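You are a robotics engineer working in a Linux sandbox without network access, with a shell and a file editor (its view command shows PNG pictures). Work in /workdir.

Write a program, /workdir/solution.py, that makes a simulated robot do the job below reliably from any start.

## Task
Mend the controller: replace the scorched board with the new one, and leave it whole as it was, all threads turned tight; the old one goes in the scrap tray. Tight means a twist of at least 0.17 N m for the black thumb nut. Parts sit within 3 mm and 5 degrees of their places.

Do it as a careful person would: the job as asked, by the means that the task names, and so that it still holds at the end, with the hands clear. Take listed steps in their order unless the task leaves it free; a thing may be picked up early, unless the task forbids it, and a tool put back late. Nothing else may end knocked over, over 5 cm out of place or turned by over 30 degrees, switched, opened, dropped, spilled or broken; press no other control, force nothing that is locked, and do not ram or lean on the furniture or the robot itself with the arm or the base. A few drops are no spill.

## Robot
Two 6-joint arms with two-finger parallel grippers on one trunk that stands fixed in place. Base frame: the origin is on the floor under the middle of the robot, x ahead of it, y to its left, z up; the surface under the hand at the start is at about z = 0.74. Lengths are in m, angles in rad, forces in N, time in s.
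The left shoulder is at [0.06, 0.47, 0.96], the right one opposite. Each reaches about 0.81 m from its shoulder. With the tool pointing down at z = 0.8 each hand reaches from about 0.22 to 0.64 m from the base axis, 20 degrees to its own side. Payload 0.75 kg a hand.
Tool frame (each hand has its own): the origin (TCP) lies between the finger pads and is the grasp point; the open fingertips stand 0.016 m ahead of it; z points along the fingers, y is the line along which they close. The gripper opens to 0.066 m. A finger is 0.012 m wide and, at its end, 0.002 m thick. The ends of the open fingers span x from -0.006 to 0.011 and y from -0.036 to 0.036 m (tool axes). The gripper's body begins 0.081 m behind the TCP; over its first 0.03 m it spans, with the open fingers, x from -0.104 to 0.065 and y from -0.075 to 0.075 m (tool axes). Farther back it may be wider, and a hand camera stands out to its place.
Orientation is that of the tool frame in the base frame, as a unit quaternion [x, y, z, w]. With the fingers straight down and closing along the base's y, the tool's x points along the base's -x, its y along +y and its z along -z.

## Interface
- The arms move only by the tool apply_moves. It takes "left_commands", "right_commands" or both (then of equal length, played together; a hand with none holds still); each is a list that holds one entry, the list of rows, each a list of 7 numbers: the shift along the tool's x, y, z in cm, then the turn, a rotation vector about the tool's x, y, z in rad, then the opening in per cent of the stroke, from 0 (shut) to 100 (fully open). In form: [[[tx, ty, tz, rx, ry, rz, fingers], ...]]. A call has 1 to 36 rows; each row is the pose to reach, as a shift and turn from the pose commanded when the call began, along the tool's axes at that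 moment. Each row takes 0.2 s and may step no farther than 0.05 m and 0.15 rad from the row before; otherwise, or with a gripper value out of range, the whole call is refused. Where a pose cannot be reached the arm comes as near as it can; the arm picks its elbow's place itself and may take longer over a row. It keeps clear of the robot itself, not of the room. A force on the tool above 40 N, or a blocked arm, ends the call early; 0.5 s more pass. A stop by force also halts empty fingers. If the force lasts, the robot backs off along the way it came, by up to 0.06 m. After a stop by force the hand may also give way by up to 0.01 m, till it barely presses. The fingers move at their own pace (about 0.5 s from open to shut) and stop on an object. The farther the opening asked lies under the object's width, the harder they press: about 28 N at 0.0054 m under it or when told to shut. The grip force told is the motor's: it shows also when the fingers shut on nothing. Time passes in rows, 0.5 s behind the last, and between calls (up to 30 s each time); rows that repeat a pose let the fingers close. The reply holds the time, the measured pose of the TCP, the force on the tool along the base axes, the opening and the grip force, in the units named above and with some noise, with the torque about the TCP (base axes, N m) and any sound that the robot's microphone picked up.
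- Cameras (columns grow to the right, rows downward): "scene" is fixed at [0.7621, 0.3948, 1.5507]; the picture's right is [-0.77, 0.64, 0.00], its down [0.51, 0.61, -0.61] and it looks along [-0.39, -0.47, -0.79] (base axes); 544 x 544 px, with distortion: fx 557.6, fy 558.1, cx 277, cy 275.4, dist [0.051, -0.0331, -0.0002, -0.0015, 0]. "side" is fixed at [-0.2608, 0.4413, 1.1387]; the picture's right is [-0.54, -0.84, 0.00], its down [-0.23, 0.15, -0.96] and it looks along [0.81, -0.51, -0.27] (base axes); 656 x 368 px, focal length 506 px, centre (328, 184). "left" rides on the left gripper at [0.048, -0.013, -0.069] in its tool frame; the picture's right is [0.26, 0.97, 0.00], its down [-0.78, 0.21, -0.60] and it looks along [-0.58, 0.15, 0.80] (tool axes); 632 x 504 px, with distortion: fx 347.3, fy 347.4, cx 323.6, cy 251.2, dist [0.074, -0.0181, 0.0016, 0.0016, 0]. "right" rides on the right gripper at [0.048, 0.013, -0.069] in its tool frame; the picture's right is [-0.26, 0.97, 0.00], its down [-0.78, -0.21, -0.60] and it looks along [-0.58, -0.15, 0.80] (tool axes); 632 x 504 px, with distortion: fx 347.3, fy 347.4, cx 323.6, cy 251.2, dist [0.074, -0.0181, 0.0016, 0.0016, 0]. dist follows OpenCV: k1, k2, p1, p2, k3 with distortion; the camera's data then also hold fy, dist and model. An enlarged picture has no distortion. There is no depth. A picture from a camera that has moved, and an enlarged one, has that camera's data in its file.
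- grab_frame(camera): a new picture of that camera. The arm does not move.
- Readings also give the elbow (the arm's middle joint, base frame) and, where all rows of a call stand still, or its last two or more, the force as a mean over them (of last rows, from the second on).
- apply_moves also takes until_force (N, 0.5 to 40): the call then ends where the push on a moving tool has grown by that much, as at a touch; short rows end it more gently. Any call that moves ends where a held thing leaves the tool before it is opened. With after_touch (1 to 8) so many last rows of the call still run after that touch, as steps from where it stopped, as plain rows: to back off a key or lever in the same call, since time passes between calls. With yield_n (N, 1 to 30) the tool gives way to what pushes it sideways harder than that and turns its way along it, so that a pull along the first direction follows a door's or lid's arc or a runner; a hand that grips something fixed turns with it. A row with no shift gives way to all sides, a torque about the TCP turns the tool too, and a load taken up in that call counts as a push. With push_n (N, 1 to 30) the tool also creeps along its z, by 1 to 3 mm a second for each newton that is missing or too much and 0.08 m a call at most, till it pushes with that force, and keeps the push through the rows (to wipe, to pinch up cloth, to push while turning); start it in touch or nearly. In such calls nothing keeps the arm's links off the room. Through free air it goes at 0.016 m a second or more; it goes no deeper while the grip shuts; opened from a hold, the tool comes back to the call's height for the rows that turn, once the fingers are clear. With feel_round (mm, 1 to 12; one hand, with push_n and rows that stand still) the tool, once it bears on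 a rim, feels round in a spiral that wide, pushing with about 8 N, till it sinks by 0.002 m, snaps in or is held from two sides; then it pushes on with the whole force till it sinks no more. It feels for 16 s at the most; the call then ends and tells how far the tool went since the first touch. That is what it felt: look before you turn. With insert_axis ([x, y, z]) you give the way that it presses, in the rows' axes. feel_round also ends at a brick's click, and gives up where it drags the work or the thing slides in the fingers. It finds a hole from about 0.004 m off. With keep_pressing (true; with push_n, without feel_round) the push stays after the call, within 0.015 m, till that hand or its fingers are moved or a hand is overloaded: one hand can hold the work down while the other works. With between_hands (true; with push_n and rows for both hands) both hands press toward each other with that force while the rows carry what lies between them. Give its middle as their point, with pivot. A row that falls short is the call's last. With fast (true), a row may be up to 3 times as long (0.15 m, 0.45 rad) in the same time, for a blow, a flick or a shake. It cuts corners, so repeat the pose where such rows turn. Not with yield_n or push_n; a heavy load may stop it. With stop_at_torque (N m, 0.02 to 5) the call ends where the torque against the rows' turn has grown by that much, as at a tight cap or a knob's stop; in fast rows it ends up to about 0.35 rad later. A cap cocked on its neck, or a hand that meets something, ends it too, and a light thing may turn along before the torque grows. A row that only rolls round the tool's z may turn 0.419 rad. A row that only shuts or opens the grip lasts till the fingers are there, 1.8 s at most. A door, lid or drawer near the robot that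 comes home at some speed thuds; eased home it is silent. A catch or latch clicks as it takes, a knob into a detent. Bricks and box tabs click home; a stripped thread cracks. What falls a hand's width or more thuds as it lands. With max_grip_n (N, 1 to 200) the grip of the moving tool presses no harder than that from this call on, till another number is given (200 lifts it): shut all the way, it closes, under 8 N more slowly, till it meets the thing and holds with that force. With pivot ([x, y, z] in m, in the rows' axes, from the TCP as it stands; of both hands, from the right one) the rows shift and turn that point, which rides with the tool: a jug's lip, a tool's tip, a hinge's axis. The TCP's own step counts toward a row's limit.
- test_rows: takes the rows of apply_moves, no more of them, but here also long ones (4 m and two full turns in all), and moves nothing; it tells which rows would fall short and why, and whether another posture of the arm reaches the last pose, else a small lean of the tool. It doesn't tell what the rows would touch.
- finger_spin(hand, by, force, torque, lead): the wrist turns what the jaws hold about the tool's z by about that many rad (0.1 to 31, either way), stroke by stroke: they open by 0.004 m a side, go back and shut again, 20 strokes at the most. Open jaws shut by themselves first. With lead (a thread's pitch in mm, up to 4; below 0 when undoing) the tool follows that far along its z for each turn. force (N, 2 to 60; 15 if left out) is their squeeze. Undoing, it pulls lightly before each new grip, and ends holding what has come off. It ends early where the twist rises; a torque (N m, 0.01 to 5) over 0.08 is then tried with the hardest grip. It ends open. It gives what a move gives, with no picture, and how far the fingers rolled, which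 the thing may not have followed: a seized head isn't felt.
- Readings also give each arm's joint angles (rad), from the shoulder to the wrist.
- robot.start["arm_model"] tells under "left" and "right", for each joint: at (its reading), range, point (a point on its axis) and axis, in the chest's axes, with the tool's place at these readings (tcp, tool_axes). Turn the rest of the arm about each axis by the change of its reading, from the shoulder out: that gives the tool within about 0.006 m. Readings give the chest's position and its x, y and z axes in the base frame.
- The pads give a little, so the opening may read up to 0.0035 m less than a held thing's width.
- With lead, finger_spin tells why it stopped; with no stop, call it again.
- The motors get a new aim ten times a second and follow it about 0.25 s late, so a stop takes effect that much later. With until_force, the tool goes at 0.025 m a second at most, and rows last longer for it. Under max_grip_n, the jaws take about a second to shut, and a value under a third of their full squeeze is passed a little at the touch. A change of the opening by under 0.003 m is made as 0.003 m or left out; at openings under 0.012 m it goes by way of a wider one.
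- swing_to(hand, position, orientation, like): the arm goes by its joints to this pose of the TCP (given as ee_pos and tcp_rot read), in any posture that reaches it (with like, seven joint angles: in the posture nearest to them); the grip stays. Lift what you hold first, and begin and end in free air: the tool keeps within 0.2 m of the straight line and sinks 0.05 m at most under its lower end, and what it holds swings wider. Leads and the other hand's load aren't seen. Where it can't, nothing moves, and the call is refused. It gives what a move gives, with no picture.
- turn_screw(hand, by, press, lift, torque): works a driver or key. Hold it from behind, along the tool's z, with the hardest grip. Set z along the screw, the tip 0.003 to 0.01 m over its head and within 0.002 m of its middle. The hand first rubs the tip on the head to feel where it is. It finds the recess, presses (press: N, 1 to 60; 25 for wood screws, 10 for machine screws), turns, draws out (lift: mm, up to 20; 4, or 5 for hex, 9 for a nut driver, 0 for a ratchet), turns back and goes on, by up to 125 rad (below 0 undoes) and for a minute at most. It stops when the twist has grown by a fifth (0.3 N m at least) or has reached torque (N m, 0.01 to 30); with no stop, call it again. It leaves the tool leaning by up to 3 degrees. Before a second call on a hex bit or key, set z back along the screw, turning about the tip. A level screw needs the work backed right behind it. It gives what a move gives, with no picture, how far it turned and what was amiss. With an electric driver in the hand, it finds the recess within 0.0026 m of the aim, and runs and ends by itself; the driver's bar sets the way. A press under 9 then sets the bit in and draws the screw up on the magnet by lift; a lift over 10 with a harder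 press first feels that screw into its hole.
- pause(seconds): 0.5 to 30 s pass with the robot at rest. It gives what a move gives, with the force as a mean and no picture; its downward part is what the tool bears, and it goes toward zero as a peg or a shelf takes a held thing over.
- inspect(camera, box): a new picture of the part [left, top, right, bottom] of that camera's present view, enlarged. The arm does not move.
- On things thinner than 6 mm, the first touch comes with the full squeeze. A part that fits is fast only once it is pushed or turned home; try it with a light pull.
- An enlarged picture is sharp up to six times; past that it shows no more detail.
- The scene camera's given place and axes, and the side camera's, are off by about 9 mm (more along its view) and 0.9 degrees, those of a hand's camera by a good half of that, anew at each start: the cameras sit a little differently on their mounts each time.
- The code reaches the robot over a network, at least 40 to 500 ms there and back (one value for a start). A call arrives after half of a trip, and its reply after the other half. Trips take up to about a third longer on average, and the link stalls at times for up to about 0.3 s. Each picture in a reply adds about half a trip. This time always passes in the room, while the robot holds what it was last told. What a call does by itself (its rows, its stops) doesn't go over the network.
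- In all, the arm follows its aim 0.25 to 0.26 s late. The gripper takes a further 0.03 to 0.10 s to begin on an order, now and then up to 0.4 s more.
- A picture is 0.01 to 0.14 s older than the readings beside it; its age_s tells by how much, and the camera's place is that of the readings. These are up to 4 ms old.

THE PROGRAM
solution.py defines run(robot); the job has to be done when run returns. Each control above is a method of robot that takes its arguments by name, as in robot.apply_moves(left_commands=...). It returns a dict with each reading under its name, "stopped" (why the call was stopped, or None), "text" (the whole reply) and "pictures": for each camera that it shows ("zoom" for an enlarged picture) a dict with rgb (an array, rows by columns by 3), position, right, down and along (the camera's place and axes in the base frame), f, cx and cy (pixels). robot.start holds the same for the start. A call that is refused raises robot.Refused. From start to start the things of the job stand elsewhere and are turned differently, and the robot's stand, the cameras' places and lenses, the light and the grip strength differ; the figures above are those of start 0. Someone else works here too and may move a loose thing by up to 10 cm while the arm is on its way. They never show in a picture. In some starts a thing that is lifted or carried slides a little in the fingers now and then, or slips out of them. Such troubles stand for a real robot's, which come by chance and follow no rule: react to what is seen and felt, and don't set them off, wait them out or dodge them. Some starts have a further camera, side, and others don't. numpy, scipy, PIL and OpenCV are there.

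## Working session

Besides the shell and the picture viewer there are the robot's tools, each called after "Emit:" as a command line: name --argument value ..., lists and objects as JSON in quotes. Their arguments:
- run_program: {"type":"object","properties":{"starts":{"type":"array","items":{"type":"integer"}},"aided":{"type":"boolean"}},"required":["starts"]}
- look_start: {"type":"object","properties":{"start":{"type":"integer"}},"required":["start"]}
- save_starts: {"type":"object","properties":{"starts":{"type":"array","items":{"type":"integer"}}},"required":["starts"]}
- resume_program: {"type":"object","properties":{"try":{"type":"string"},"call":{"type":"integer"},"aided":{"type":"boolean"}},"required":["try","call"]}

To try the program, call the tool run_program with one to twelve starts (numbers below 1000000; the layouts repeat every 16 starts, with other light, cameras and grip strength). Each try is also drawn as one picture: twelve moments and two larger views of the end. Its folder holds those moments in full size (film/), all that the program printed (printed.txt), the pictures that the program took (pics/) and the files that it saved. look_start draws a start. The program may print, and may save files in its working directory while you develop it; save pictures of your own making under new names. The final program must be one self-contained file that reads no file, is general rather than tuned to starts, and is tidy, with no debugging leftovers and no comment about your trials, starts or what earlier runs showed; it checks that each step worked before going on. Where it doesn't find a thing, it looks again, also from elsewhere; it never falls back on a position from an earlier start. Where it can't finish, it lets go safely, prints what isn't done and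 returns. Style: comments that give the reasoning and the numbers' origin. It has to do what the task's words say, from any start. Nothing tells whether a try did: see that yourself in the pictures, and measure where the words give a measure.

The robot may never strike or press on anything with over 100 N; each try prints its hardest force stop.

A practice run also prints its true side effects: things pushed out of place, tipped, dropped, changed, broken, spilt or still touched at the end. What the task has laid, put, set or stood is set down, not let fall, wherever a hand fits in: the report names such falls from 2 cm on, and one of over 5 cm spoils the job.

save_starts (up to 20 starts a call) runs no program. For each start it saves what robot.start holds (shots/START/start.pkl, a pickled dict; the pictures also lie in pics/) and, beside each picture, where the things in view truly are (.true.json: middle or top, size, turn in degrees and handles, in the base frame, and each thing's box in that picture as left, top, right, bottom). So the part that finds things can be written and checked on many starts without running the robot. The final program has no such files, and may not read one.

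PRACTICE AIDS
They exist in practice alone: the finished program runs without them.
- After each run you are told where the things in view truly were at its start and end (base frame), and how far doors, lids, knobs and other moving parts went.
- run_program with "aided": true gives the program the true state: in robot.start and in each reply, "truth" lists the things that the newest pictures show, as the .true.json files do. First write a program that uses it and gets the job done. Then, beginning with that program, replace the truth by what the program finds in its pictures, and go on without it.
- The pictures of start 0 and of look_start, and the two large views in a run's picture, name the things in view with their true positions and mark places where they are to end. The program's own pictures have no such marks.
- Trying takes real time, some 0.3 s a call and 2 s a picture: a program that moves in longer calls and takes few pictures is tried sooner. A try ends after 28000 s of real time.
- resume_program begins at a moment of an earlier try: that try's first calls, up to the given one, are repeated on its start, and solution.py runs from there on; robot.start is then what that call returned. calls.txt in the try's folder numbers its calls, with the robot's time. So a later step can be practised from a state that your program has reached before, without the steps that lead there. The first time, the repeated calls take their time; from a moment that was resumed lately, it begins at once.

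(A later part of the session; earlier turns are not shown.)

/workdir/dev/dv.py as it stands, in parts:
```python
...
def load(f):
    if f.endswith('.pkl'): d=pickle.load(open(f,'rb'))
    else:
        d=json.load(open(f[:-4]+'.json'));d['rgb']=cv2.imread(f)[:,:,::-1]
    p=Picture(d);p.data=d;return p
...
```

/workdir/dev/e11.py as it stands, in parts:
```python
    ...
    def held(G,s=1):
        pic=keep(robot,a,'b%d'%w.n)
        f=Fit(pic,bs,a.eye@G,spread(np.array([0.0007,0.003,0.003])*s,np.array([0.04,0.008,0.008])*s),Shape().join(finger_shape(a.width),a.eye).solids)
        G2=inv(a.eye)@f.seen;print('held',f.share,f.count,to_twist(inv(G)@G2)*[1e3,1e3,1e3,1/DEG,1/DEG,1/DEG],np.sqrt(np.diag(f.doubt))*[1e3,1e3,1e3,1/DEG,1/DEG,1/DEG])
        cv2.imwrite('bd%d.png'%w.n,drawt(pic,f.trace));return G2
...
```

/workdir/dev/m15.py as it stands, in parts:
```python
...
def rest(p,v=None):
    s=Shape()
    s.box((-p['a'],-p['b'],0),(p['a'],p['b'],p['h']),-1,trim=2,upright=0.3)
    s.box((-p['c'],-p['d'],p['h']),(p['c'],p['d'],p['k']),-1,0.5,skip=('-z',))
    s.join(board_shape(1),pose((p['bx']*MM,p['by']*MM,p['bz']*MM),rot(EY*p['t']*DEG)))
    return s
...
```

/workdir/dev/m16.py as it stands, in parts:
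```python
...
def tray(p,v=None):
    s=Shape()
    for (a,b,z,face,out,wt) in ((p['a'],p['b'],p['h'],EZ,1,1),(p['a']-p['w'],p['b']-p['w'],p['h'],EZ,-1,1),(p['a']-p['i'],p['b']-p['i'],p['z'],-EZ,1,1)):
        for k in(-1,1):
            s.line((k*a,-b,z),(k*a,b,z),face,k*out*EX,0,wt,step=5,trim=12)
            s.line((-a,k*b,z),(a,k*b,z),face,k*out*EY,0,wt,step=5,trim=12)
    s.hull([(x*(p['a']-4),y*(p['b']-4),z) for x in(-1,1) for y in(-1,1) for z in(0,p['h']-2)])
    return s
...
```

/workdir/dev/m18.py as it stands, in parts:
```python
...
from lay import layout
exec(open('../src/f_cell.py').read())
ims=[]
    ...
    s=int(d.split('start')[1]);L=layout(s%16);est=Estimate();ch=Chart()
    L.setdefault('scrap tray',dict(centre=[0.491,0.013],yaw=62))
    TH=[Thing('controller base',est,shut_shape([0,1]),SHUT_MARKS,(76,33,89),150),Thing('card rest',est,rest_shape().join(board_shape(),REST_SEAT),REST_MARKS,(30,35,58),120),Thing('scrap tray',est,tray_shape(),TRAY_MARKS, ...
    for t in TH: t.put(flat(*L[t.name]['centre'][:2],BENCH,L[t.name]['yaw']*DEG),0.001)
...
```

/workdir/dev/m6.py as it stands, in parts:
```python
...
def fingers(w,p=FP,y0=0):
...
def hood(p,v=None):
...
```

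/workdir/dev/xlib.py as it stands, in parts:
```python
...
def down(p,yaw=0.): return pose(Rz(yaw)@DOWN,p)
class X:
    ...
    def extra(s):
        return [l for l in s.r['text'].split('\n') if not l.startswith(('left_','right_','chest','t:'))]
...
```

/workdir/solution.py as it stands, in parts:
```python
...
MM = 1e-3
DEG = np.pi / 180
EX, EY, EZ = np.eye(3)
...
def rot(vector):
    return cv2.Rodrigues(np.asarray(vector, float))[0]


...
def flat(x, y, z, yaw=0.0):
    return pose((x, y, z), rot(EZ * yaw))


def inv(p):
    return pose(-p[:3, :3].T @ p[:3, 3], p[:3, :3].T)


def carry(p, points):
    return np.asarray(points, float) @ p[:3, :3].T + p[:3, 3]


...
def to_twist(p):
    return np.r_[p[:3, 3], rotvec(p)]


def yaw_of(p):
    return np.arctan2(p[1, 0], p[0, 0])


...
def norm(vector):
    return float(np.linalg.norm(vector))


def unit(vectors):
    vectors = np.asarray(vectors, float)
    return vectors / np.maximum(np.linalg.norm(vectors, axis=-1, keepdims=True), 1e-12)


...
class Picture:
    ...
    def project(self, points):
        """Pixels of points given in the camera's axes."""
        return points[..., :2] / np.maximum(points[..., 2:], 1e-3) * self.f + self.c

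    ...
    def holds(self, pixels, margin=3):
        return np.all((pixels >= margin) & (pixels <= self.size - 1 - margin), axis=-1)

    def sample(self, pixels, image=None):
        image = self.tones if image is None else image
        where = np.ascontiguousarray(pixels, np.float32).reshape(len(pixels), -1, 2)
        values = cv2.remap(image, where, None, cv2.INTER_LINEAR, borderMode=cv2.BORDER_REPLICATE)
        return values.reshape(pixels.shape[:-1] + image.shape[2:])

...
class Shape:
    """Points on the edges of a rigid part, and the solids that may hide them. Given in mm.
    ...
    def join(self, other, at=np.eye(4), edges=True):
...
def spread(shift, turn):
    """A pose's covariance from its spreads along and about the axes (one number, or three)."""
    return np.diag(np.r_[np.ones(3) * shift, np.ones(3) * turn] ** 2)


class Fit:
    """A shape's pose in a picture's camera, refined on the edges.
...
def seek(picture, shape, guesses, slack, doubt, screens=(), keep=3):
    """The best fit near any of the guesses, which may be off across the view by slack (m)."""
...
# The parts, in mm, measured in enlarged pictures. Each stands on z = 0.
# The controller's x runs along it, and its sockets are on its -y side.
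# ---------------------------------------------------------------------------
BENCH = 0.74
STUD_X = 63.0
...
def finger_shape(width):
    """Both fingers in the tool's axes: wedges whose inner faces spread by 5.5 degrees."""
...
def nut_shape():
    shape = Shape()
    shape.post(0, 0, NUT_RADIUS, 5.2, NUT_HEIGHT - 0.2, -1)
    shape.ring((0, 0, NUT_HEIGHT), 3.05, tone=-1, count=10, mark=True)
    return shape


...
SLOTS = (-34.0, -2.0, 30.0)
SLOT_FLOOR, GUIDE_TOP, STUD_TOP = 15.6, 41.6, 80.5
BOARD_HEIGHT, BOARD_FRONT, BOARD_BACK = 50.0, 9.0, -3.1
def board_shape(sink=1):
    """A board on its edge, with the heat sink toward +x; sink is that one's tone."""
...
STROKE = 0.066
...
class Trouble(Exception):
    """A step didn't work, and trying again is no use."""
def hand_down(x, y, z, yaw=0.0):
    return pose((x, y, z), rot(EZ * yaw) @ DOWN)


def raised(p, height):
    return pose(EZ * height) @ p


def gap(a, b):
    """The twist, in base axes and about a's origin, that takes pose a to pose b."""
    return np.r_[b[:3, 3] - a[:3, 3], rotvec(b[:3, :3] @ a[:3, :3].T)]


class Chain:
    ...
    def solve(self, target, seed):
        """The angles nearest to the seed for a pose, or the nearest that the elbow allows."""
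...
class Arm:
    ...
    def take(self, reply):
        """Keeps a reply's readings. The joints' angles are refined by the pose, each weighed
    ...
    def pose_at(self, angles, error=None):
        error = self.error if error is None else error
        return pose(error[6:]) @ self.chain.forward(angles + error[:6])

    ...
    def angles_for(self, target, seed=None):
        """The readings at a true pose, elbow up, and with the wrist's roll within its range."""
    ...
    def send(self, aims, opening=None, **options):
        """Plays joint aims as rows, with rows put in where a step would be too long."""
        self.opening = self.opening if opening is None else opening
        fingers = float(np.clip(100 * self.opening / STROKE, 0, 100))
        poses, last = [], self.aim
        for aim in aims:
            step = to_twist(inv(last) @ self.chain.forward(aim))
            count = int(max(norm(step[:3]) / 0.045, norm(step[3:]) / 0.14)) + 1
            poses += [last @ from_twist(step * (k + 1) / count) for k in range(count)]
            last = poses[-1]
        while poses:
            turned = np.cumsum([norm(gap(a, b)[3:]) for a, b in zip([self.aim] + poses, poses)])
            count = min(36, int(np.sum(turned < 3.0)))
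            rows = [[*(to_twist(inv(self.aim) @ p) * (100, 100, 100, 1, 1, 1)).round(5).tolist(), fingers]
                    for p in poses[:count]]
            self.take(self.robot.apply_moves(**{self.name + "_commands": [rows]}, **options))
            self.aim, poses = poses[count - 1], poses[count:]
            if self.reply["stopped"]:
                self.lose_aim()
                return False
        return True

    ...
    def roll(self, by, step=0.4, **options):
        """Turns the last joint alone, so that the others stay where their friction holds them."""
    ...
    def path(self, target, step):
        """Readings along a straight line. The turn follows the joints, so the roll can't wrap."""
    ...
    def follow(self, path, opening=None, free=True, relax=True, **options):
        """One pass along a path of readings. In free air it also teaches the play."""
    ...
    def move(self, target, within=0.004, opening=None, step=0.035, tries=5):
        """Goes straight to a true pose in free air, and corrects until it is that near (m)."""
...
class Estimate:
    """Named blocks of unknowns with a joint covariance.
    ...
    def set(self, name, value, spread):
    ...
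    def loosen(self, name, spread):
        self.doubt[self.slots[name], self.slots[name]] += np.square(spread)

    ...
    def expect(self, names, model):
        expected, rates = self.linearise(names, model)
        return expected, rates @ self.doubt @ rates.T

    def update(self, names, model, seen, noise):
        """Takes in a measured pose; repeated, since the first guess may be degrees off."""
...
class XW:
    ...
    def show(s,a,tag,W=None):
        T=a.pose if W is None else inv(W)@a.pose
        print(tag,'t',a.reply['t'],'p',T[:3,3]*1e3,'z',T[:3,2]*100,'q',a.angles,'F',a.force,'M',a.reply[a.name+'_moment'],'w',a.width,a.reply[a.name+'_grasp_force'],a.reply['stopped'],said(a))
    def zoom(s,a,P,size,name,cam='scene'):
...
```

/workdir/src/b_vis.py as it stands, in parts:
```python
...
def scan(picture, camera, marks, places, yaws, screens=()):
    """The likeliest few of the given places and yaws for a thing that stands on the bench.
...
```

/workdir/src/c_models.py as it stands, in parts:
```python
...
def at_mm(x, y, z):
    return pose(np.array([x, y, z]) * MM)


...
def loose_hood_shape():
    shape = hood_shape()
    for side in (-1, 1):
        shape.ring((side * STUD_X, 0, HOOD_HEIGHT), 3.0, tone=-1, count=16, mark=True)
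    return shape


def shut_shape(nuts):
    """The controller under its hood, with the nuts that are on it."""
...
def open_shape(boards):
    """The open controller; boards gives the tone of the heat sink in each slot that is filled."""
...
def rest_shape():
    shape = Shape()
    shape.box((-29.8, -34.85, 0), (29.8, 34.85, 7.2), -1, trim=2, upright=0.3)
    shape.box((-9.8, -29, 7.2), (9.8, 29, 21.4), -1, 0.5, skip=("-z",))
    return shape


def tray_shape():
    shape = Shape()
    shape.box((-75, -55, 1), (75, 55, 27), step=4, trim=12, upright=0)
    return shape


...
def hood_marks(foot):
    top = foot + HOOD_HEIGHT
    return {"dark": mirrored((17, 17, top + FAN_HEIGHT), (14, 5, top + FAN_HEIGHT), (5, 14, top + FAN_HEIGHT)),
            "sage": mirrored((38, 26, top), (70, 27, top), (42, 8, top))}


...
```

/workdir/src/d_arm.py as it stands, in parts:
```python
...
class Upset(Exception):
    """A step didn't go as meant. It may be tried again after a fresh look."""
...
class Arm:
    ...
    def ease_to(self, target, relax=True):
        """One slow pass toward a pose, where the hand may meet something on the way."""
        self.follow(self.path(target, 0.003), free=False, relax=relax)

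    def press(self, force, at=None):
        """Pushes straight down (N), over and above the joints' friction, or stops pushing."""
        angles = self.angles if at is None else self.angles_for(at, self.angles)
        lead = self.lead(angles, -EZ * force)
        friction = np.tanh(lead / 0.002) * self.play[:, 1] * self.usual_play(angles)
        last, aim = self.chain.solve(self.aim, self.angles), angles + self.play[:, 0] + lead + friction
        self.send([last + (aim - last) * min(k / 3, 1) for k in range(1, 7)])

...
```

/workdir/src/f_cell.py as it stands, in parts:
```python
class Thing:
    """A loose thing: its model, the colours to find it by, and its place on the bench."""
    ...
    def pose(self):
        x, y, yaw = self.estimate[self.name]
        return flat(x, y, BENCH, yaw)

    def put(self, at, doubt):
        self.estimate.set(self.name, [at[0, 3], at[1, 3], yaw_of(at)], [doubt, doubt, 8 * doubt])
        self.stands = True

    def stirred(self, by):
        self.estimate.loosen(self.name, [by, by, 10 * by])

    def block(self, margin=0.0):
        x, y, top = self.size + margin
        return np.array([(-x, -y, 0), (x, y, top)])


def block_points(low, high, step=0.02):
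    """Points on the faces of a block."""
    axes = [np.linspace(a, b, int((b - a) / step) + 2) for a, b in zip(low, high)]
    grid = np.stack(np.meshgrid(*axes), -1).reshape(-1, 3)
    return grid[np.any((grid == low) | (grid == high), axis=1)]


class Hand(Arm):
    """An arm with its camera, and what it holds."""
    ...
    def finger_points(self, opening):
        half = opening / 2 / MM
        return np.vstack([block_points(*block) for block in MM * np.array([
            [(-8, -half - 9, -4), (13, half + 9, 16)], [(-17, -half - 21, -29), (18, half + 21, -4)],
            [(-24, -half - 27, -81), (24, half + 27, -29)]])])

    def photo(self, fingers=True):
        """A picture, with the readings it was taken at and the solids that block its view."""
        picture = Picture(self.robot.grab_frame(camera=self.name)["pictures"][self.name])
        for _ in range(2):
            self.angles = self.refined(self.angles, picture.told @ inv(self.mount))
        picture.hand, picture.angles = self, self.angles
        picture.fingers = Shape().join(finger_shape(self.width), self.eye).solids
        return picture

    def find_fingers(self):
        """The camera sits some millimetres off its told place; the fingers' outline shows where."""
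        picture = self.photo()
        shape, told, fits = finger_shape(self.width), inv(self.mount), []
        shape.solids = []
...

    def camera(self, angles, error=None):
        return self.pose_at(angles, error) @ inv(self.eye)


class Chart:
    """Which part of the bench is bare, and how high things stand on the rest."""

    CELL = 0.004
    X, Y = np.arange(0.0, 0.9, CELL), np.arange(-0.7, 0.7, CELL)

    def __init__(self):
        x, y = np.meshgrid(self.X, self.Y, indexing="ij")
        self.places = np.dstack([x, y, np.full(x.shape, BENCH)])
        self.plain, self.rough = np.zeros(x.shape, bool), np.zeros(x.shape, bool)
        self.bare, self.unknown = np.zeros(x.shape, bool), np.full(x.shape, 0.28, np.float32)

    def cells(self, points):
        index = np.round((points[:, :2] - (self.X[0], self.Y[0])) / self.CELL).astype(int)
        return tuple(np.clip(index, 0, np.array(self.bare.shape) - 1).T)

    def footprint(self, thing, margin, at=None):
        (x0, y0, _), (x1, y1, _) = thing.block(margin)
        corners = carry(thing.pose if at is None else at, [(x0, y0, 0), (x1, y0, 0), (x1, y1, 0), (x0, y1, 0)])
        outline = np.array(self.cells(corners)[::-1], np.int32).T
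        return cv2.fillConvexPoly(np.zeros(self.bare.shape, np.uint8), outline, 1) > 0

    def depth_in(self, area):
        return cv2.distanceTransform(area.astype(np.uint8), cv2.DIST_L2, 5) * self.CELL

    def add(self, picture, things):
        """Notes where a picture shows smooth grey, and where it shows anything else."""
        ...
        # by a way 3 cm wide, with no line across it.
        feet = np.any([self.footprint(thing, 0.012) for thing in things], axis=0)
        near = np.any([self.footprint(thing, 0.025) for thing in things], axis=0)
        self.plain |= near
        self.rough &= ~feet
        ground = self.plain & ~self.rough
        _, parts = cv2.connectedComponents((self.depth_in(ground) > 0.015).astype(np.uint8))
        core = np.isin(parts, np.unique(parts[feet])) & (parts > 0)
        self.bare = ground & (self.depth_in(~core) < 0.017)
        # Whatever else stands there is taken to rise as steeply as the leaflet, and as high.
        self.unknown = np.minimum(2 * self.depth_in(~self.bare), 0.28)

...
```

View /tmp/a.png

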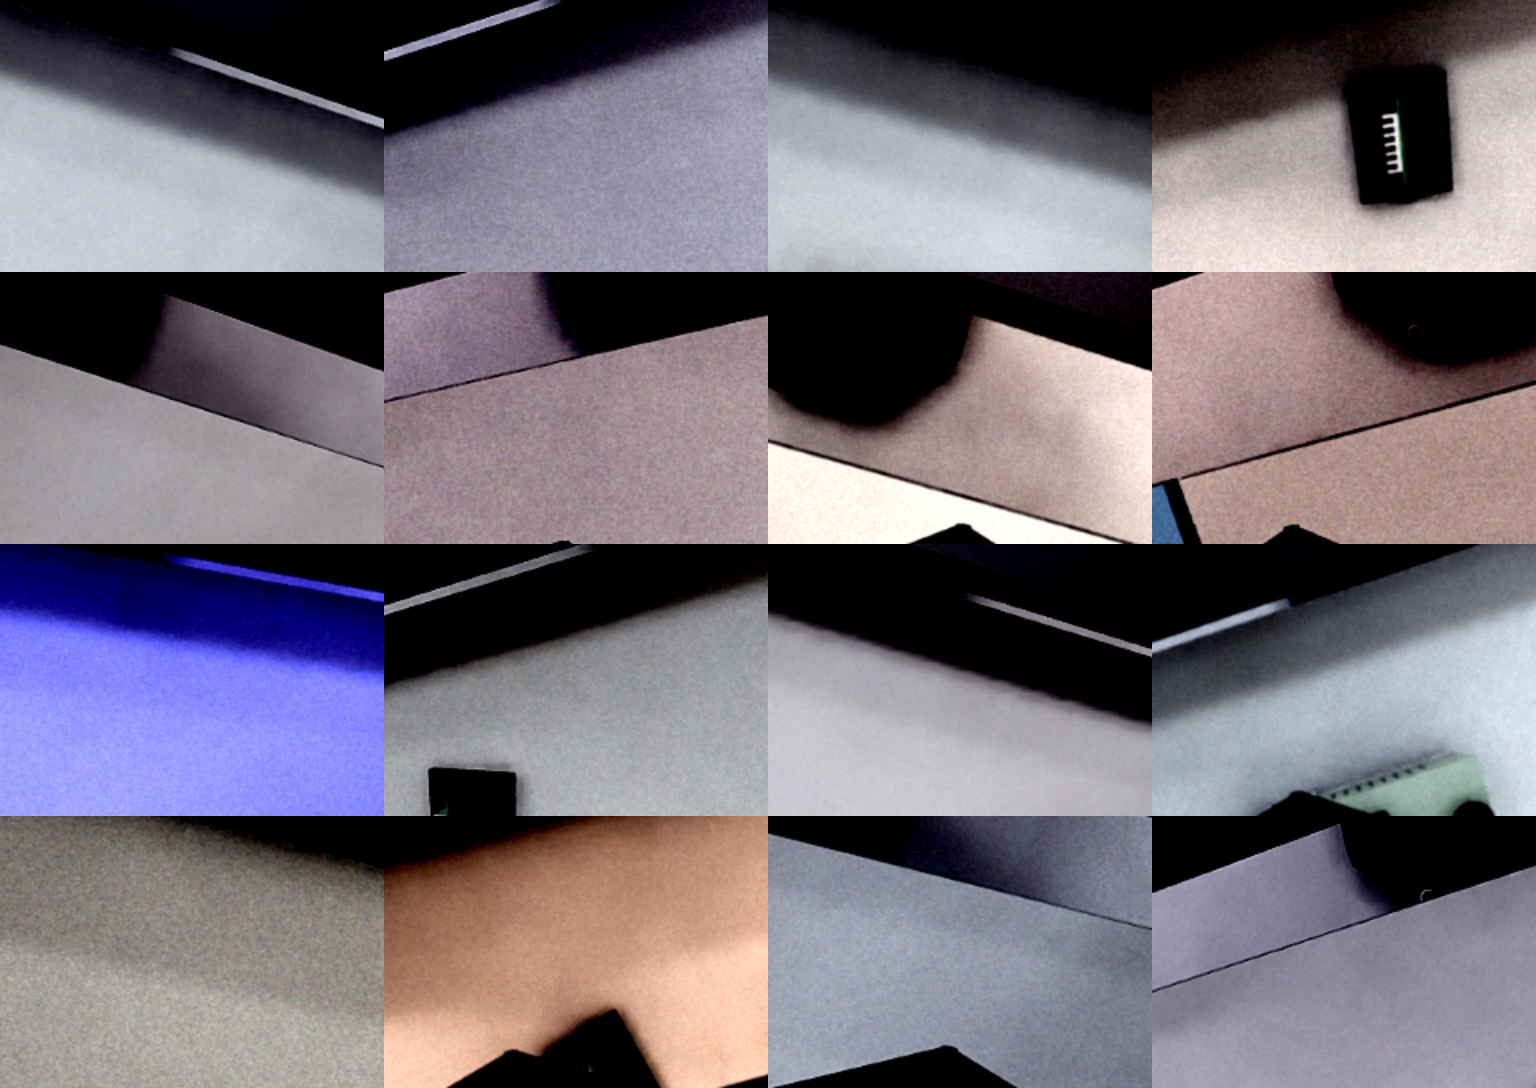

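```bash
cd /workdir; python3 - <<'E'
s=open('src/f_cell.py').read()
s=s.replace('''        self.bare = ground & (self.depth_in(~core) < 0.017)
''','''        # Widening it and narrowing it again fills specks of grain and slivers not seen.
        self.bare = self.depth_in(self.depth_in(~core) < 0.045) > 0.03
        self.bare &= (self.depth_in(~(self.bare & ground)) < 0.009) & (self.places[..., 0] > STAND_FRONT)
''')
s=s.replace('''class Chart:
''','''STAND_FRONT = 0.185     # the robot's own stand overhangs the bench up to here


class Chart:
''')
s=s.replace('''    def photo(self, fingers=True):''','''    def photo(self):''')
s=s.replace('''        picture.hand, picture.angles = self, self.angles
        picture.fingers = Shape().join(finger_shape(self.width), self.eye).solids
        return picture
''','''        picture.hand, picture.angles = self, self.angles
        picture.fingers = Shape().join(finger_shape(self.width), self.eye).solids
        # The arm's errors change with its posture, so what is known of them fades as it moves.
        way = min(np.abs(self.angles - self.last_look).max(), 1.5)
        self.estimate.loosen(self.name, np.r_[[(0.02 + 0.1 * way) * DEG] * 6, [(0.2 + 0.5 * way) * MM] * 3])
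        self.last_look = self.angles
        return picture
''')
s=s.replace('''    def camera(self, angles, error=None):
        return self.pose_at(angles, error) @ inv(self.eye)
''','''    def camera(self, angles, error=None):
        return self.pose_at(angles, error) @ inv(self.eye)

    def check_grasp(self, picture=None):
        """Measures how the held thing lies in the fingers, where it may have slid."""
        picture = picture or self.photo()
        # Flat jaws fix a thing across them; along them it may shift and swivel.
        to_thing = inv(self.grasp)
        turn = np.kron(np.eye(2), to_thing[:3, :3])
        turn[:3, 3:] = np.cross(to_thing[:3, 3], to_thing[:3, :3].T).T
        doubt = turn @ spread(np.array([2.5, 0.7, 2.5]) * MM, np.array([0.015, 0.06, 0.015])) @ turn.T
        shape, guess = self.held.shape, self.eye @ self.grasp
        fit = Fit(picture, shape, guess, doubt, picture.fingers)
        if fit.share < 0.7:
            guesses = [self.eye @ pose((0, 0, 0.01 + slid), rot(EY * swivel)) @ pose((0, 0, -0.01)) @ self.grasp
                       for slid in (-0.003, 0, 0.003, 0.006) for swivel in np.arange(-20, 21, 5) * DEG]
            other = seek(picture, shape, guesses, 0.006, doubt, picture.fingers)
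            fit = other if other and other.merit > fit.merit else fit
        print('  grasp', self.held.name, '%.2f/%d' % (fit.share, fit.count), tw(inv(self.eye) @ fit.seen @ inv(self.grasp)), 'w', self.width); shot(picture, fit, 'grasp')  #dbg
        if fit.share < 0.45:
            raise Upset(f"the {self.held.name} isn't seen in the fingers")
        self.grasp = inv(self.eye) @ fit.seen
''')
open('src/f_cell.py','w').write(s)
E
cat > src/g_hands.py <<'E'


# ---------------------------------------------------------------------------
# Finding, fetching and setting down.
# ---------------------------------------------------------------------------

AMPLE = 0.03    # more reach or room to spare than this is of no further use


class Cell:
    """Both hands and the things on the bench."""

    def __init__(self, robot):
        self.robot, self.estimate, self.chart = robot, Estimate(), Chart()
        self.left, self.right = (Hand(robot, name, self.estimate) for name in ("left", "right"))
        self.things = []

    def new_thing(self, name, *model):
        self.things.append(Thing(name, self.estimate, *model))
        return self.things[-1]

    def standing(self, *but):
        return [thing for thing in self.things if thing.stands and thing not in but]

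    def screens(self, picture, thing):
        hand, screens = picture.hand, Shape()
        if hand.held:
            screens.join(hand.held.shape, hand.eye @ hand.grasp, edges=False)
        for other in self.standing(thing):
            screens.join(other.shape, inv(hand.camera(picture.angles)) @ other.pose, edges=False)
        return picture.fingers + screens.solids

    def view_of(self, picture, thing):
        """The unknowns that a thing's pose in a picture's camera depends on, and how."""
        def model(error, place):
            return inv(picture.hand.camera(picture.angles, error)) @ flat(*place[:2], BENCH, place[2])
        return [picture.hand.name, thing.name], model

    def believe(self, picture, thing, fit):
        """Corrects a thing's place and the arm's errors by a fit."""
        # Fit again with next to no prior, so that the filter doesn't count its own guess twice.
        fit = Fit(picture, thing.shape, fit.seen, spread(0.005, 0.03), self.screens(picture, thing), reach=2)
        noise = (2 * fit.doubt + spread(0.2 * MM, 0.002)) * thing.roughness ** 2
        expected, doubt = self.estimate.expect(*self.view_of(picture, thing))
        miss = to_twist(inv(expected) @ fit.seen)
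        odd = miss @ np.linalg.solve(doubt + noise, miss)
        print('  see', picture.hand.name[0], thing.name, '%.2f/%d' % (fit.share, fit.count), tw(inv(expected) @ fit.seen), 'chi %.0f' % odd); shot(picture, fit, thing.name)  #dbg
        if odd > 22:     # chance gives that once in a thousand looks: the thing has been moved
            self.estimate.loosen(thing.name, [norm(miss[:2]), norm(miss[:2]), abs(miss[5])])
        self.estimate.update(*self.view_of(picture, thing), fit.seen, noise)
        for hand in (self.left, self.right):
            hand.error = self.estimate[hand.name]
        return fit

    def look(self, picture, thing):
        """Fits a thing near where it is expected. Gives the fit, or None."""
        guess, doubt = self.estimate.expect(*self.view_of(picture, thing))
        doubt = doubt + spread(0.5 * MM, 0.003)
        screens = self.screens(picture, thing)
        for _ in range(2):
            sigma = np.sqrt(np.diag(doubt))
            guesses = [guess @ flat(0, 0, rise, turn)
                       for rise in ((0, -0.01, 0.01) if sigma[2] > 0.003 else (0,))
                       for turn in ((0, -0.06, 0.06, -0.12, 0.12) if sigma[5] > 0.025 else (0,))]
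            fit = seek(picture, thing.shape, guesses, 3 * sigma[:3].max() + 0.002, doubt, screens)
            if fit and fit.share > 0.55 and fit.count > thing.least / 4:
                return self.believe(picture, thing, fit)
            doubt = doubt + spread(np.array([5, 5, 1]) * MM, np.array([0.005, 0.005, 0.06]))
        print('  MISS', picture.hand.name[0], thing.name, fit and '%.2f/%d' % (fit.share, fit.count)); shot(picture, fit, 'MISS')  #dbg
        return None

    def search(self, picture, thing, radius):
        """The best fit of a thing within a radius of its last place, or None."""
        camera, last = picture.hand.camera(picture.angles), thing.pose
        places = self.chart.places[::2 if thing.size[0] > 0.02 else 1, ::2].reshape(-1, 3)
        places = places[(np.linalg.norm(places - last[:3, 3], axis=1) < radius) & (places[:, 0] > 0.15)]
        places = places[picture.holds(picture.project(carry(inv(camera), places)))]
        yaws = yaw_of(last) + np.arange(-90, 90, 10) * DEG
        screens, fits = self.screens(picture, thing), []
        for found in scan(picture, camera, thing.marks, places, yaws, screens) if len(places) else ():
            guesses = [inv(camera) @ found @ flat(0, 0, rise, turn)
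                       for rise in (0, -0.015, 0.015) for turn in (0, -0.07, 0.07)]
            fits.append(seek(picture, thing.shape, guesses, 0.015, spread(0.012, 0.05), screens, keep=2))
        fits = [fit for fit in fits if fit and fit.share > 0.6 and fit.count > thing.least]
        return max(fits, key=lambda fit: fit.merit, default=None)

    def adopt(self, fit, thing):
        thing.put(fit.picture.hand.camera(fit.picture.angles) @ fit.seen, 0.03)
        return self.believe(fit.picture, thing, fit)

    def spot(self, picture, thing):
        """Looks for a thing at its place, and else as far round as someone may have moved it."""
        fit = self.look(picture, thing)
        if not fit:
            fit = self.search(picture, thing, 0.16)
            return fit and self.adopt(fit, thing)
        return fit

    def find(self, hand, thing, distance=0.22):
        """Looks at a thing from above; if it isn't seen, from higher up and from round about."""
        last = thing.pose[:3, 3] + EZ * thing.size[2] / 2
        for shift in ((0, 0), (0, 0), (0.08, 0), (-0.06, 0), (0, 0.1), (0, -0.1)):
            self.travel(hand, self.viewpoint(hand, last + (*shift, 0), distance), None if hand.held else STROKE)
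            fit = self.spot(hand.photo(), thing)
            if fit:
                return fit
            distance = 0.33
        raise Upset(f"the {thing.name} isn't found")

    def viewpoint(self, hand, point, distance):
        """A pose from which the point shows in the upper third of the picture, above the fingers."""
        ahead = carry(inv(hand.eye), unit((0, -0.33, 1)) * distance)
        way = point - hand.chain.shoulder
        poses = [(0.02 * abs(lean) + 0.004 * abs(turn), hand_down(point, heading + turn, lean) @ pose(-ahead))
                 for heading in [np.arctan2(way[1], way[0]) / 2] for lean in (0, 0.25, 0.5)
                 for turn in (0, -0.5, 0.5, -1.1, 1.1)]
        heights = self.chart.heights(self.standing())
        return max(poses, key=lambda item: self.comfort(hand, item[1], heights, STROKE) - item[0])[1]

    def room(self, hand, at, heights, opening):
        """How far a hand at that pose, with what it holds, is above the things and the bench."""
        tips = hand.finger_points(opening)
        if hand.held:
            tips = np.vstack([tips, carry(hand.grasp, block_points(*hand.held.block()))])
        return min(self.chart.room(heights, carry(at, hand.body)),
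                   self.chart.room(heights, carry(at, tips), may_touch=True))

    def comfort(self, hand, at, heights, opening):
        ease = hand.ease(at)
        return ease if ease < 0 else min(ease, self.room(hand, at, heights, opening), AMPLE)

    def choose(self, hand, place, goals, opening, but, heights=None):
        """Of poses (each with a cost, in m) in the frame `place`, the most comfortable one."""
        heights = self.chart.heights(self.standing(*but)) if heights is None else heights
        best, choice = -1.0, goals[0][1]
        for cost, goal in sorted(goals, key=lambda item: item[0]):
            if AMPLE - cost > best:
                worth = self.comfort(hand, place @ goal, heights, opening)
                worth = worth - cost if worth > 0.005 else worth - 0.1
                if worth > best:
                    best, choice = worth, goal
        return best, choice

    def travel(self, hand, target, opening=None, within=0.008):
        """Goes to a pose, and on the way rises as high as it takes to pass over everything."""
        heights = self.chart.heights(self.standing())
        wide = max(hand.width, opening or 0)
        way = [hand.pose] + [hand.pose_at(angles) for angles in hand.path(target, 0.015)]
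        needs = np.array([at[2, 3] + 0.015 - self.room(hand, at, heights, wide) for at in way])
        if np.any(needs > np.array([at[2, 3] for at in way]) + 0.005) and norm(gap(way[0], target)[:2]) > 0.01:
            level = min(needs.max(), BENCH + 0.24)
            for stop in (way[0], target):
                if level > stop[2, 3] + 0.004:
                    hand.move(raised(stop, level - stop[2, 3]), 0.004, tries=2)
        hand.move(target, within, opening)

    def withdraw(self, hand):
        """Takes a hand aside, out of the other one's way."""
        self.travel(hand, hand_down((0.3, 0.34 * hand.side, BENCH + 0.25)), within=0.03)

    def track(self, hand, thing):
        """A look from where the hand is. What it holds is checked in the same picture."""
        picture = hand.photo()
        if hand.held:
            hand.check_grasp(picture)
        fit = self.spot(picture, thing)
        if not fit:
            raise Upset(f"the {thing.name} isn't where it was")
        return fit

    def close_in(self, hand, thing, goal, stages):
        """Brings the hand, or what it holds, over a pose in a thing's frame. Each stage is a
        height and how near it has to be there, going by a picture from that very spot."""
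        def target(height):
            at = raised(thing.pose @ goal, height)
            return at @ inv(hand.grasp) if hand.held else at
        for number, (height, within) in enumerate(stages):
            for _ in range(4):
                hand.move(target(height), within, tries=7)
                fit = self.track(hand, thing)
                miss = hand.miss(target(height))
                print('  stage %.3f miss %.1f' % (height, miss * 1e3), tw(gap(hand.pose, target(height))))  #dbg
                if miss > (0.012 if number else 0.03):
                    raise Upset(f"the {thing.name} has moved")
                if miss < 1.4 * within:
                    break
        return fit

    def reach_for(self, hand, thing, goals, opening, stages):
        """Brings the open hand to the best of some grasps in a thing's frame, and gives it."""
        worth, goal = self.choose(hand, thing.pose, goals, opening, [thing])
        if worth < -0.05:
            raise Upset(f"the {hand.name} hand can't get at the {thing.name}")
        self.travel(hand, raised(thing.pose @ goal, stages[0][0]), opening)
        self.close_in(hand, thing, goal, stages)
        return goal

    def clasp(self, hand, width, force=200):
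        """Shuts the fingers on something that they should read that wide."""
        hand.grip(0, force)
        print('  clasp', hand.name[0], hand.width, hand.reply[hand.name + '_grasp_force'])  #dbg
        if not width[0] < hand.width < width[1]:
            raise Upset(f"the {hand.name} hand's grip reads {hand.width / MM:.0f} mm")

    def touch_down(self, hand, place):
        """Lowers the held thing at a place until it is borne, which shows in the hand's stopping short."""
        for depth in (0.004, 0.008, 0.012):
            target = raised(place, -depth) @ inv(hand.grasp)
            hand.ease_to(target)
            print('  touch', depth, tw(gap(hand.pose, target)), hand.force)  #dbg
            if hand.pose[2, 3] - target[2, 3] > 0.0025:
                break

    def let_go(self, hand, opening, rise):
        hand.load, hand.held = 0.0, None
        hand.press(0)
        hand.grip(opening)
        hand.move(raised(hand.pose, rise))

    def set_down(self, hand, place, opening):
        """Stands the held thing on the bench, and makes sure that it stands."""
        thing = hand.held
        self.travel(hand, raised(place, 0.012) @ inv(hand.grasp))
        hand.check_grasp()
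        hand.move(raised(place, 0.007) @ inv(hand.grasp), 0.002)
        self.touch_down(hand, place)
        thing.put(hand.pose @ hand.grasp, 0.002)
        self.let_go(hand, opening, 0.05)
        self.track(hand, thing)
E
cat > src/h_job.py <<'E'


# ---------------------------------------------------------------------------
# The job.
# ---------------------------------------------------------------------------

WEIGHT = 6.5        # N, the whole controller, as the wrist reads it
PITCH = 1 * MM      # of the studs' thread
SWING = 2.7         # rad either way that the wrist may roll, of its 3.05


def pinch(point, heading, lean=0.0, flipped=False):
    """The pose that brings the middle of the pads' ends to a point (mm)."""
    return hand_down(np.array(point) * MM, heading, lean * DEG, flipped) @ at_mm(-3, 0, -10)


def fan_grips(foot, across):
    """The fan by two of its sides, with the fingertips 3 mm above the hood."""
    return [(0.004 * abs(np.sin(heading - np.pi / 2)) + 0.0008 * abs(lean),
             pinch((0, 0, foot + HOOD_HEIGHT + 9), heading, lean))
            for heading in np.arange(4) * np.pi / 2 if across or abs(np.sin(heading)) > 0.5
            for lean in (0, -12, 12)]


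def nut_grip(heading):
    """The knurled head between the fingertips, with the wrist's roll on its axis."""
    return hand_down((0, 0, 19 * MM), heading)


def face_grips():
    """A board by its heat sink and its chips, so that its edges are free for the guides."""
    return [(0.003 * (heading < 0) + 0.0005 * abs(lean), pinch((3, 0, BOARD_HEIGHT - 10), heading, lean))
            for heading in (np.pi / 2, -np.pi / 2) for lean in (0, -10, 10, -20, 20)]


def pull_grips(x):
    """The board at x by its edges, above the guides, with the hand leaning off toward -x."""
    return [(cost, pinch((x, 0, 54), 0, lean, flipped))
            for cost, lean, flipped in ((0, 25, False), (0.006, 35, True), (0.01, 45, True))]


def hold_grips(x):
    """The board or post at x, with the hand leaning off the other way and its bulk outward."""
    return [(cost, pinch((x, 0, 58), np.pi, lean, True)) for cost, lean in ((0, 45), (0.004, 38))]


class Job(Cell):

    def __init__(self, robot):
        super().__init__(robot)
        self.controller = self.new_thing("controller", None, None, (78, 38, 89), 150)
        self.rest = self.new_thing("card rest", rest_shape().join(board_shape(), REST_SEAT), REST_MARKS,
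                                   (30, 35, 58), 120, 1.5)
        self.tray = self.new_thing("scrap tray", tray_shape(), TRAY_MARKS, (75, 55, 28), 70, 3)
        self.hood = self.new_thing("hood", loose_hood_shape(), hood_marks(0), (76, 33, 75), 150)
        self.nuts = [self.new_thing(f"{side} nut", nut_shape(), NUT_MARKS, (11, 11, 14), 24, 2)
                     for side in ("left", "right")]
        self.old = self.new_thing("scorched board", board_shape(0), None, (9, 23, 50), 60)
        self.new = self.new_thing("new board", board_shape(1), None, (9, 23, 50), 60)
        self.nuts_on, self.hood_on, self.boards = {0, 1}, True, {0: 0, 1: 0, 2: 0}
        self.facing, self.slot = np.eye(4), None
        self.home = self.workplace = None
        self.dress()

    def dress(self):
        """Makes the controller's model what the controller now is."""
        if self.hood_on:
            self.controller.shape, self.controller.marks = shut_shape(self.nuts_on), SHUT_MARKS
        else:
            self.controller.shape = Shape().join(open_shape(self.boards), self.facing)
            self.controller.marks = OPEN_MARKS

    def seat(self, slot):
        return self.facing @ BOARD_SEATS[slot]

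    # ----- looking round and planning -----

    def survey(self):
        pictures = []
        for hand in (self.right, self.left):
            for number, (x, y, heading, lean) in enumerate(((0.38, 0.3, 0.5, 0), (0.42, 0.15, 0.2, -0.25),
                                                            (0.27, 0.18, 0.1, -0.3))):
                hand.move(hand_down((x, y * hand.side, BENCH + 0.3), -heading * hand.side, lean), 0.02, STROKE)
                if number == 0 and not hand.find_fingers():
                    raise Upset(f"the {hand.name} camera doesn't show its fingers")
                pictures.append(hand.photo())
            hand.move(hand_down((0.3, 0.34 * hand.side, BENCH + 0.28)), 0.03)
        for thing in (self.controller, self.rest, self.tray):
            self.estimate.set(thing.name, (0.4, 0, -np.pi / 2), (1, 1, 1))
            fits = [fit for fit in (self.search(picture, thing, 0.55) for picture in pictures) if fit]
            if not fits:
                raise Upset(f"the {thing.name} isn't found")
            best = max(fits, key=lambda fit: fit.merit)
            self.adopt(best, thing)
            for fit in fits:
                if fit is not best:
                    self.look(fit.picture, thing)
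        for picture in pictures:
            self.chart.add(picture, self.standing())

    def carrier(self, place, heights):
        """How well, by which hand and with which grip the controller can be brought to a place."""
        options = []
        for hand in (self.right, self.left):
            for cost, grip in fan_grips(PLINTH, True):
                if min(hand.ease(at @ grip) for at in (self.controller.pose, place)) > 0:
                    worth = min(self.comfort(hand, at @ grip, heights, STROKE) for at in (self.controller.pose, place))
                    swing = abs(hand.angles_for(place @ grip)[5] - hand.angles_for(self.controller.pose @ grip)[5])
                    options.append((worth - cost - 0.02 * (swing > np.pi), hand, grip))
        return max(options, key=lambda option: option[0], default=(-1, None, None))

    def needs(self):
        """The work at the controller: each a hand, the poses that would do, and its opening."""
        return ([(self.right, [(0, seat @ nut_grip(np.pi / 2))], 0.036) for seat in NUT_SEATS]
                + [(self.left, pull_grips(x), STROKE) for x in (SLOTS[2], SLOTS[0])]
                + [(self.right, hold_grips(x), STROKE) for x in (STUD_X, SLOTS[2])])

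    def plan(self):
        """Picks where to work. Both hands have to get at the controller, and each reaches only
        a little past the middle, so it may have to be drawn nearer."""
        here = self.controller.pose
        others = self.standing(self.controller)
        heights = self.chart.heights(others)
        places = [flat(x, y, BENCH, yaw * DEG) for x in np.arange(0.24, 0.5, 0.015)
                  for y in np.arange(-0.15, 0.07, 0.015) for yaw in range(-120, -44, 15)]
        costs = [0.008 + 0.02 * norm(gap(here, at)[:3]) + 0.004 * abs(yaw_of(at) + np.pi / 2) for at in places]
        best, choice = -0.05, None
        for cost, place in sorted(zip([0] + costs, [here] + places), key=lambda item: item[0]):
            if cost and heights[self.chart.footprint(self.controller, 0.02, place)].any():
                continue
            worth = AMPLE
            for hand, goals, opening in self.needs():
                if worth - cost > best:
                    worth = min(worth, self.choose(hand, place, goals, opening, (), heights)[0])
            if cost and worth - cost > best:
                # Carry it low: a way over other things counts against a place.
                way = [pose(here[:3, 3] + share * gap(here, place)[:3], rot(gap(here, place)[3:] * share) @ here[:3, :3])
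                       for share in (0.25, 0.5, 0.75)]
                over = max(heights[self.chart.footprint(self.controller, 0.005, at)].max() for at in way)
                worth = min(worth, self.carrier(place, heights)[0] + 0.01) - 0.3 * over
            if worth - cost > best:
                best, choice = worth - cost, place
        if choice is None:
            raise Trouble("there is no room where both hands could work")
        self.home, self.workplace = here, choice
        print('plan', best, tw(here), tw(choice))  #dbg

    def move_controller(self, place):
        """Carries it by the fan, a finger's width above the bench."""
        hand = next((hand for hand in (self.right, self.left) if hand.held is self.controller), None)
        if hand is None:
            if norm(gap(self.controller.pose, place) * (1, 1, 1, 0.1, 0.1, 0.1)) < 0.008:
                return
            _, hand, grip = self.carrier(place, self.chart.heights(self.standing(self.controller)))
            if hand is None:
                raise Trouble("no hand can carry the controller to its place")
            self.withdraw(self.left if hand is self.right else self.right)
            self.reach_for(hand, self.controller, [(0, grip)], STROKE, [(0.06, 0.006), (0.022, 0.002), (0, 0.0012)])
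            self.clasp(hand, (0.036, 0.043))
            hand.held, hand.grasp, hand.load = self.controller, inv(grip), WEIGHT
            self.controller.stands = False
            hand.move(raised(hand.pose, 0.014), 0.003)
            hand.check_grasp()
        self.set_down(hand, place, STROKE)
        self.chart.add(self.find(hand, self.controller).picture, self.standing())

    def parking(self, thing, grips):
        """The nearest bare spot for a part that is out of the way of all the work."""
        hand, middle = self.right, self.controller.pose
        others = self.standing(thing)
        heights = self.chart.heights(others)
        work = [(worker, middle @ self.choose(worker, middle, goals, opening, [self.controller, thing])[1])
                for worker, goals, opening in self.needs()[2:]]
        work.append((hand, self.rest.pose @ REST_SEAT @ self.choose(
            hand, self.rest.pose @ REST_SEAT, face_grips(), 0.03, [self.rest, thing])[1]))
        busy = np.vstack([carry(at, np.vstack([worker.body, worker.finger_points(0.03)])) for worker, at in work])
        small = thing is not self.hood
        if small and self.hood_on:
            heights[self.chart.footprint(self.hood, 0.01, self.parking(self.hood, fan_grips(0, False)))] = 0.01
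        spots = [flat(x, y, BENCH, yaw * DEG) for x in np.arange(0.22, 0.6, 0.015) for y in np.arange(-0.5, 0.1, 0.015)
                 for yaw in ((0,) if small else (-90, -60, -120, -30, -150, 0))]
        spots.sort(key=lambda at: norm(gap(middle, at)[:3]) + 0.03 * abs(gap(middle, at)[5]) * (not small))
        for margin in (0.04, 0.025, 0.012):
            for spot in spots:
                if heights[self.chart.cells(spot[None, :3, 3])] or heights[self.chart.footprint(thing, margin, spot)].any():
                    continue
                low, high = thing.block(margin / 2)
                inside = carry(inv(spot), busy)
                if not np.all((inside > low) & (inside < high), axis=1).any() and all(
                        self.choose(hand, raised(spot, rise), grips, STROKE, (), heights)[0] > margin / 2
                        for rise in (0, 0.1)):
                    return spot
        raise Trouble(f"there is no bare spot for the {thing.name}")

    # ----- taking it apart -----

    def over_nut(self, stud, rise):
        """The nut's grip, with the hand rolled as it is now."""
        heading = yaw_of(inv(self.controller.pose) @ self.right.pose) + np.pi
        return raised(NUT_SEATS[stud], rise) @ nut_grip(heading)

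    def undo_nut(self, stud):
        hand, nut = self.right, self.nuts[stud]
        if stud in self.nuts_on:
            self.withdraw(self.left)
            self.reach_for(hand, self.controller, [(0, NUT_SEATS[stud] @ nut_grip(np.pi / 2))], 0.036,
                           [(0.06, 0.006), (0.03, 0.002)])
            # The nut rises as it turns, so leave it out of the model.
            self.controller.shape = shut_shape(self.nuts_on - {stud})
            turns = 0
            while True:
                hand.roll(SWING - hand.angles[5])
                self.close_in(hand, self.controller, self.over_nut(stud, turns * PITCH), [(0, 0.0008)])
                self.clasp(hand, (0.017, 0.024), 15 if turns else 25)
                hand.ease_to(raised(hand.pose, 0.8 * PITCH), relax=False)
                before = hand.angles[5]
                hand.roll(-SWING - before)
                turns += (before - hand.angles[5]) / (2 * np.pi)
                self.controller.stirred(0.001)
                if turns > 4.5:
                    # Never let go of a nut that is off: a light pull tells.
                    hand.ease_to(raised(hand.pose, 0.005), relax=False)
                    fit = self.track(hand, self.controller)
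                    rise = (inv(NUT_SEATS[stud] @ nut_grip(0)) @ inv(fit.seen) @ hand.eye)[2, 3]
                    print('  pull', turns, rise, hand.force)  #dbg
                    if -rise > (STUD_TOP - PLINTH - HOOD_HEIGHT + 3.5) * MM:
                        break
                    hand.ease_to(raised(hand.pose, -0.003))
                if turns > 12:
                    raise Trouble(f"the {nut.name} doesn't come off")
                hand.grip(0.036)
            self.nuts_on.remove(stud)
            self.dress()
            hand.held, hand.grasp = nut, inv(nut_grip(0))
            hand.move(raised(hand.pose, 0.02))
            hand.check_grasp()
        if hand.held is nut:
            self.park_nut()

    def park_nut(self):
        hand = self.right
        grips = [(0.002 * abs(heading), nut_grip(heading)) for heading in np.arange(-2, 3) * np.pi / 4]
        spot = self.parking(hand.held, grips)
        grip = self.choose(hand, spot, grips, 0.036, ())[1]
        self.set_down(hand, spot @ grip @ inv(nut_grip(0)), 0.036)

    def lift_hood(self):
        hand = self.right
        if self.hood_on:
            grip = self.reach_for(hand, self.controller, fan_grips(PLINTH, False), STROKE,
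                                  [(0.06, 0.006), (0.022, 0.002), (0, 0.0008)])
            self.clasp(hand, (0.036, 0.043))
            hand.held, hand.grasp = self.hood, inv(grip) @ HOOD_SEAT
            self.hood_on = False
            self.dress()
            # Straight up, until its rim is over the studs.
            start = hand.pose
            hand.ease_to(raised(start, 0.012), relax=False)
            hand.follow(hand.path(raised(start, (STUD_TOP - PLINTH + 16) * MM), 0.01), free=False)
            self.controller.stirred(0.001)
            hand.check_grasp()
        if hand.held is self.hood:
            self.set_down(hand, self.parking(self.hood, [(0, inv(hand.grasp))]), STROKE)

    def tell_scorched(self):
        """Sound boards have bright heat sinks; the scorched one's is burnt brown."""
        fit = self.find(self.right, self.controller, 0.19)
        picture = fit.picture
        turned = Fit(picture, self.controller.shape, fit.seen @ flat(0, 0, 0, np.pi), spread(0.001, 0.01), picture.fingers)
        print('facing', fit.merit, turned.merit)  #dbg
        if turned.merit > fit.merit:
            self.facing, fit = self.facing @ flat(0, 0, 0, np.pi), turned
        fins = np.array([(x, y, BOARD_HEIGHT) for x in (2, 4, 6, 8) for y in 4.78 * np.arange(-3, 4)]) * MM
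        light = np.array([np.median(picture.sample(picture.project(carry(fit.seen @ seat, fins)))[..., 0])
                          for seat in BOARD_SEATS])
        print('sinks', light)  #dbg
        if np.sort(light)[0] > 0.75 * np.sort(light)[1]:
            raise Upset("no board looks scorched")
        self.slot = int(light.argmin())
        self.boards = {slot: int(slot != self.slot) for slot in range(3)}
        self.dress()

    def pull_board(self):
        """The socket holds with about 8 N and the open controller weighs 5.5 N, so the right
        hand keeps it down, by the last board or else by the post, while the left one pulls."""
        puller, holder, controller = self.left, self.right, self.controller
        x = self.seat(self.slot)[0, 3] / MM
        last = max(self.seat(slot)[0, 3] / MM for slot in range(3))
        at_post = x == last
        pull = self.choose(puller, controller.pose, pull_grips(x), STROKE, [controller])[1]
        hold = self.choose(holder, controller.pose, hold_grips(STUD_X if at_post else last), STROKE, [controller])[1]
        aside = at_mm(0, 0, -45)
        self.travel(holder, raised(controller.pose @ hold @ aside, 0.05), 0.03 if at_post else STROKE)
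        self.travel(puller, raised(controller.pose @ pull @ aside, 0.05), STROKE)
        self.close_in(puller, controller, pull @ aside, [(0.04, 0.006)])
        self.close_in(holder, controller, hold @ aside, [(0.03, 0.006)])
        self.close_in(holder, controller, hold, [(0.025, 0.002), (0, 0.001)])
        self.clasp(holder, (0.004, 0.011) if at_post else (0.033, 0.049), 200 if at_post else 20)
        holder.press(6)
        print('  hold', holder.force, tw(gap(holder.pose, controller.pose @ hold)))  #dbg
        controller.stirred(0.002)
        self.close_in(puller, controller, pull, [(0.028, 0.002), (0, 0.0008)])
        self.clasp(puller, (0.033, 0.049), 20)
        start = puller.pose
        for rise in (0.008, 0.016, 0.026, 0.036):
            puller.ease_to(raised(start, rise), relax=False)
            holder.take(puller.reply)
            print('  pull', rise, tw(gap(start, puller.pose)), puller.force, puller.width, puller.heard, '|', holder.force, tw(gap(holder.pose, controller.pose @ hold)))  #dbg
        puller.held, puller.grasp = self.old, inv(pull) @ self.seat(self.slot)
        del self.boards[self.slot]
        self.dress()
        puller.move(raised(start, 0.065), 0.003)
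        controller.stirred(0.002)
        self.track(puller, controller)
        self.let_go(holder, 0.03 if at_post else STROKE, 0.04)
        self.withdraw(holder)

    def scrap_board(self):
        """Lays it in the tray, tipped as near to flat as the hand can lean."""
        hand = self.left
        self.find(hand, self.tray, 0.27)
        # Tip it away from the side that the hand is on, until the hand leans 30 degrees past upright.
        lean = np.arcsin(inv(hand.grasp)[0, 2])
        tip = np.sign(lean) * min(abs(lean) + 32 * DEG, 75 * DEG)
        lying = at_mm(-25 * np.sin(tip), 0, 5) @ pose(turn=rot(EY * tip))
        goals = [(0.002 * abs(np.sin(heading)), flat(0, 0, 0, heading) @ lying @ inv(hand.grasp))
                 for heading in np.arange(12) * np.pi / 6]
        goal = self.choose(hand, self.tray.pose, goals, 0.06, [self.tray])[1] @ hand.grasp
        self.travel(hand, raised(self.tray.pose @ goal, 0.05) @ inv(hand.grasp))
        hand.check_grasp()
        hand.move(raised(self.tray.pose @ goal, 0.007) @ inv(hand.grasp), 0.003)
        self.touch_down(hand, self.tray.pose @ goal)
        self.let_go(hand, 0.056, 0.06)
        self.find(hand, self.tray)
        self.withdraw(hand)

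    # ----- putting it together -----

    def take_board(self):
        hand = self.right
        fit = self.find(hand, self.rest, 0.17)
        turned = Fit(fit.picture, self.rest.shape, fit.seen @ flat(0, 0, 0, np.pi), spread(0.001, 0.01), fit.picture.fingers)
        print('facing', fit.merit, turned.merit)  #dbg
        if turned.merit > fit.merit:
            self.adopt(turned, self.rest)
        seat = self.controller.pose @ self.seat(self.slot)
        grips = [(cost + max(0, 0.015 - hand.ease(seat @ grip)), REST_SEAT @ grip) for cost, grip in face_grips()]
        grip = self.reach_for(hand, self.rest, grips, 0.028, [(0.045, 0.004), (0.022, 0.0015), (0, 0.0008)])
        self.clasp(hand, (0.008, 0.014))
        hand.held, hand.grasp = self.new, inv(grip) @ REST_SEAT
        self.rest.shape, self.rest.size[2] = rest_shape(), 22 * MM
        hand.ease_to(raised(hand.pose, 0.03))
        self.track(hand, self.rest)

    def fit_board(self):
        hand, controller, seat = self.right, self.controller, self.seat(self.slot)
        if hand.held is not self.new:
            self.take_board()
        mouth = (GUIDE_TOP - SLOT_FLOOR) * MM

        def target(height):
            return raised(controller.pose @ seat, height) @ inv(hand.grasp)
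        self.travel(hand, target(0.085))
        self.close_in(hand, controller, seat, [(0.08, 0.004), (mouth + 0.014, 0.001), (mouth + 0.003, 0.0004)])
        hand.ease_to(target(mouth - 0.007))
        print('  in', tw(gap(target(0), hand.pose)), hand.force)  #dbg
        if hand.pose[2, 3] > target(mouth - 0.003)[2, 3]:
            raise Upset("the new board didn't enter its guides")
        hand.ease_to(target(0), relax=False)
        print('  in', tw(gap(target(0), hand.pose)), hand.force)  #dbg
        hand.heard = ""
        for force in (10, 16, 21, 26, 30):
            hand.press(force, target(0))
            print('  push', force, tw(gap(target(0), hand.pose)), hand.force, hand.heard)  #dbg
            if "snap" in hand.heard:
                break
        self.boards[self.slot] = 1
        self.dress()
        self.let_go(hand, 0.02, 0.05)
        controller.stirred(0.002)
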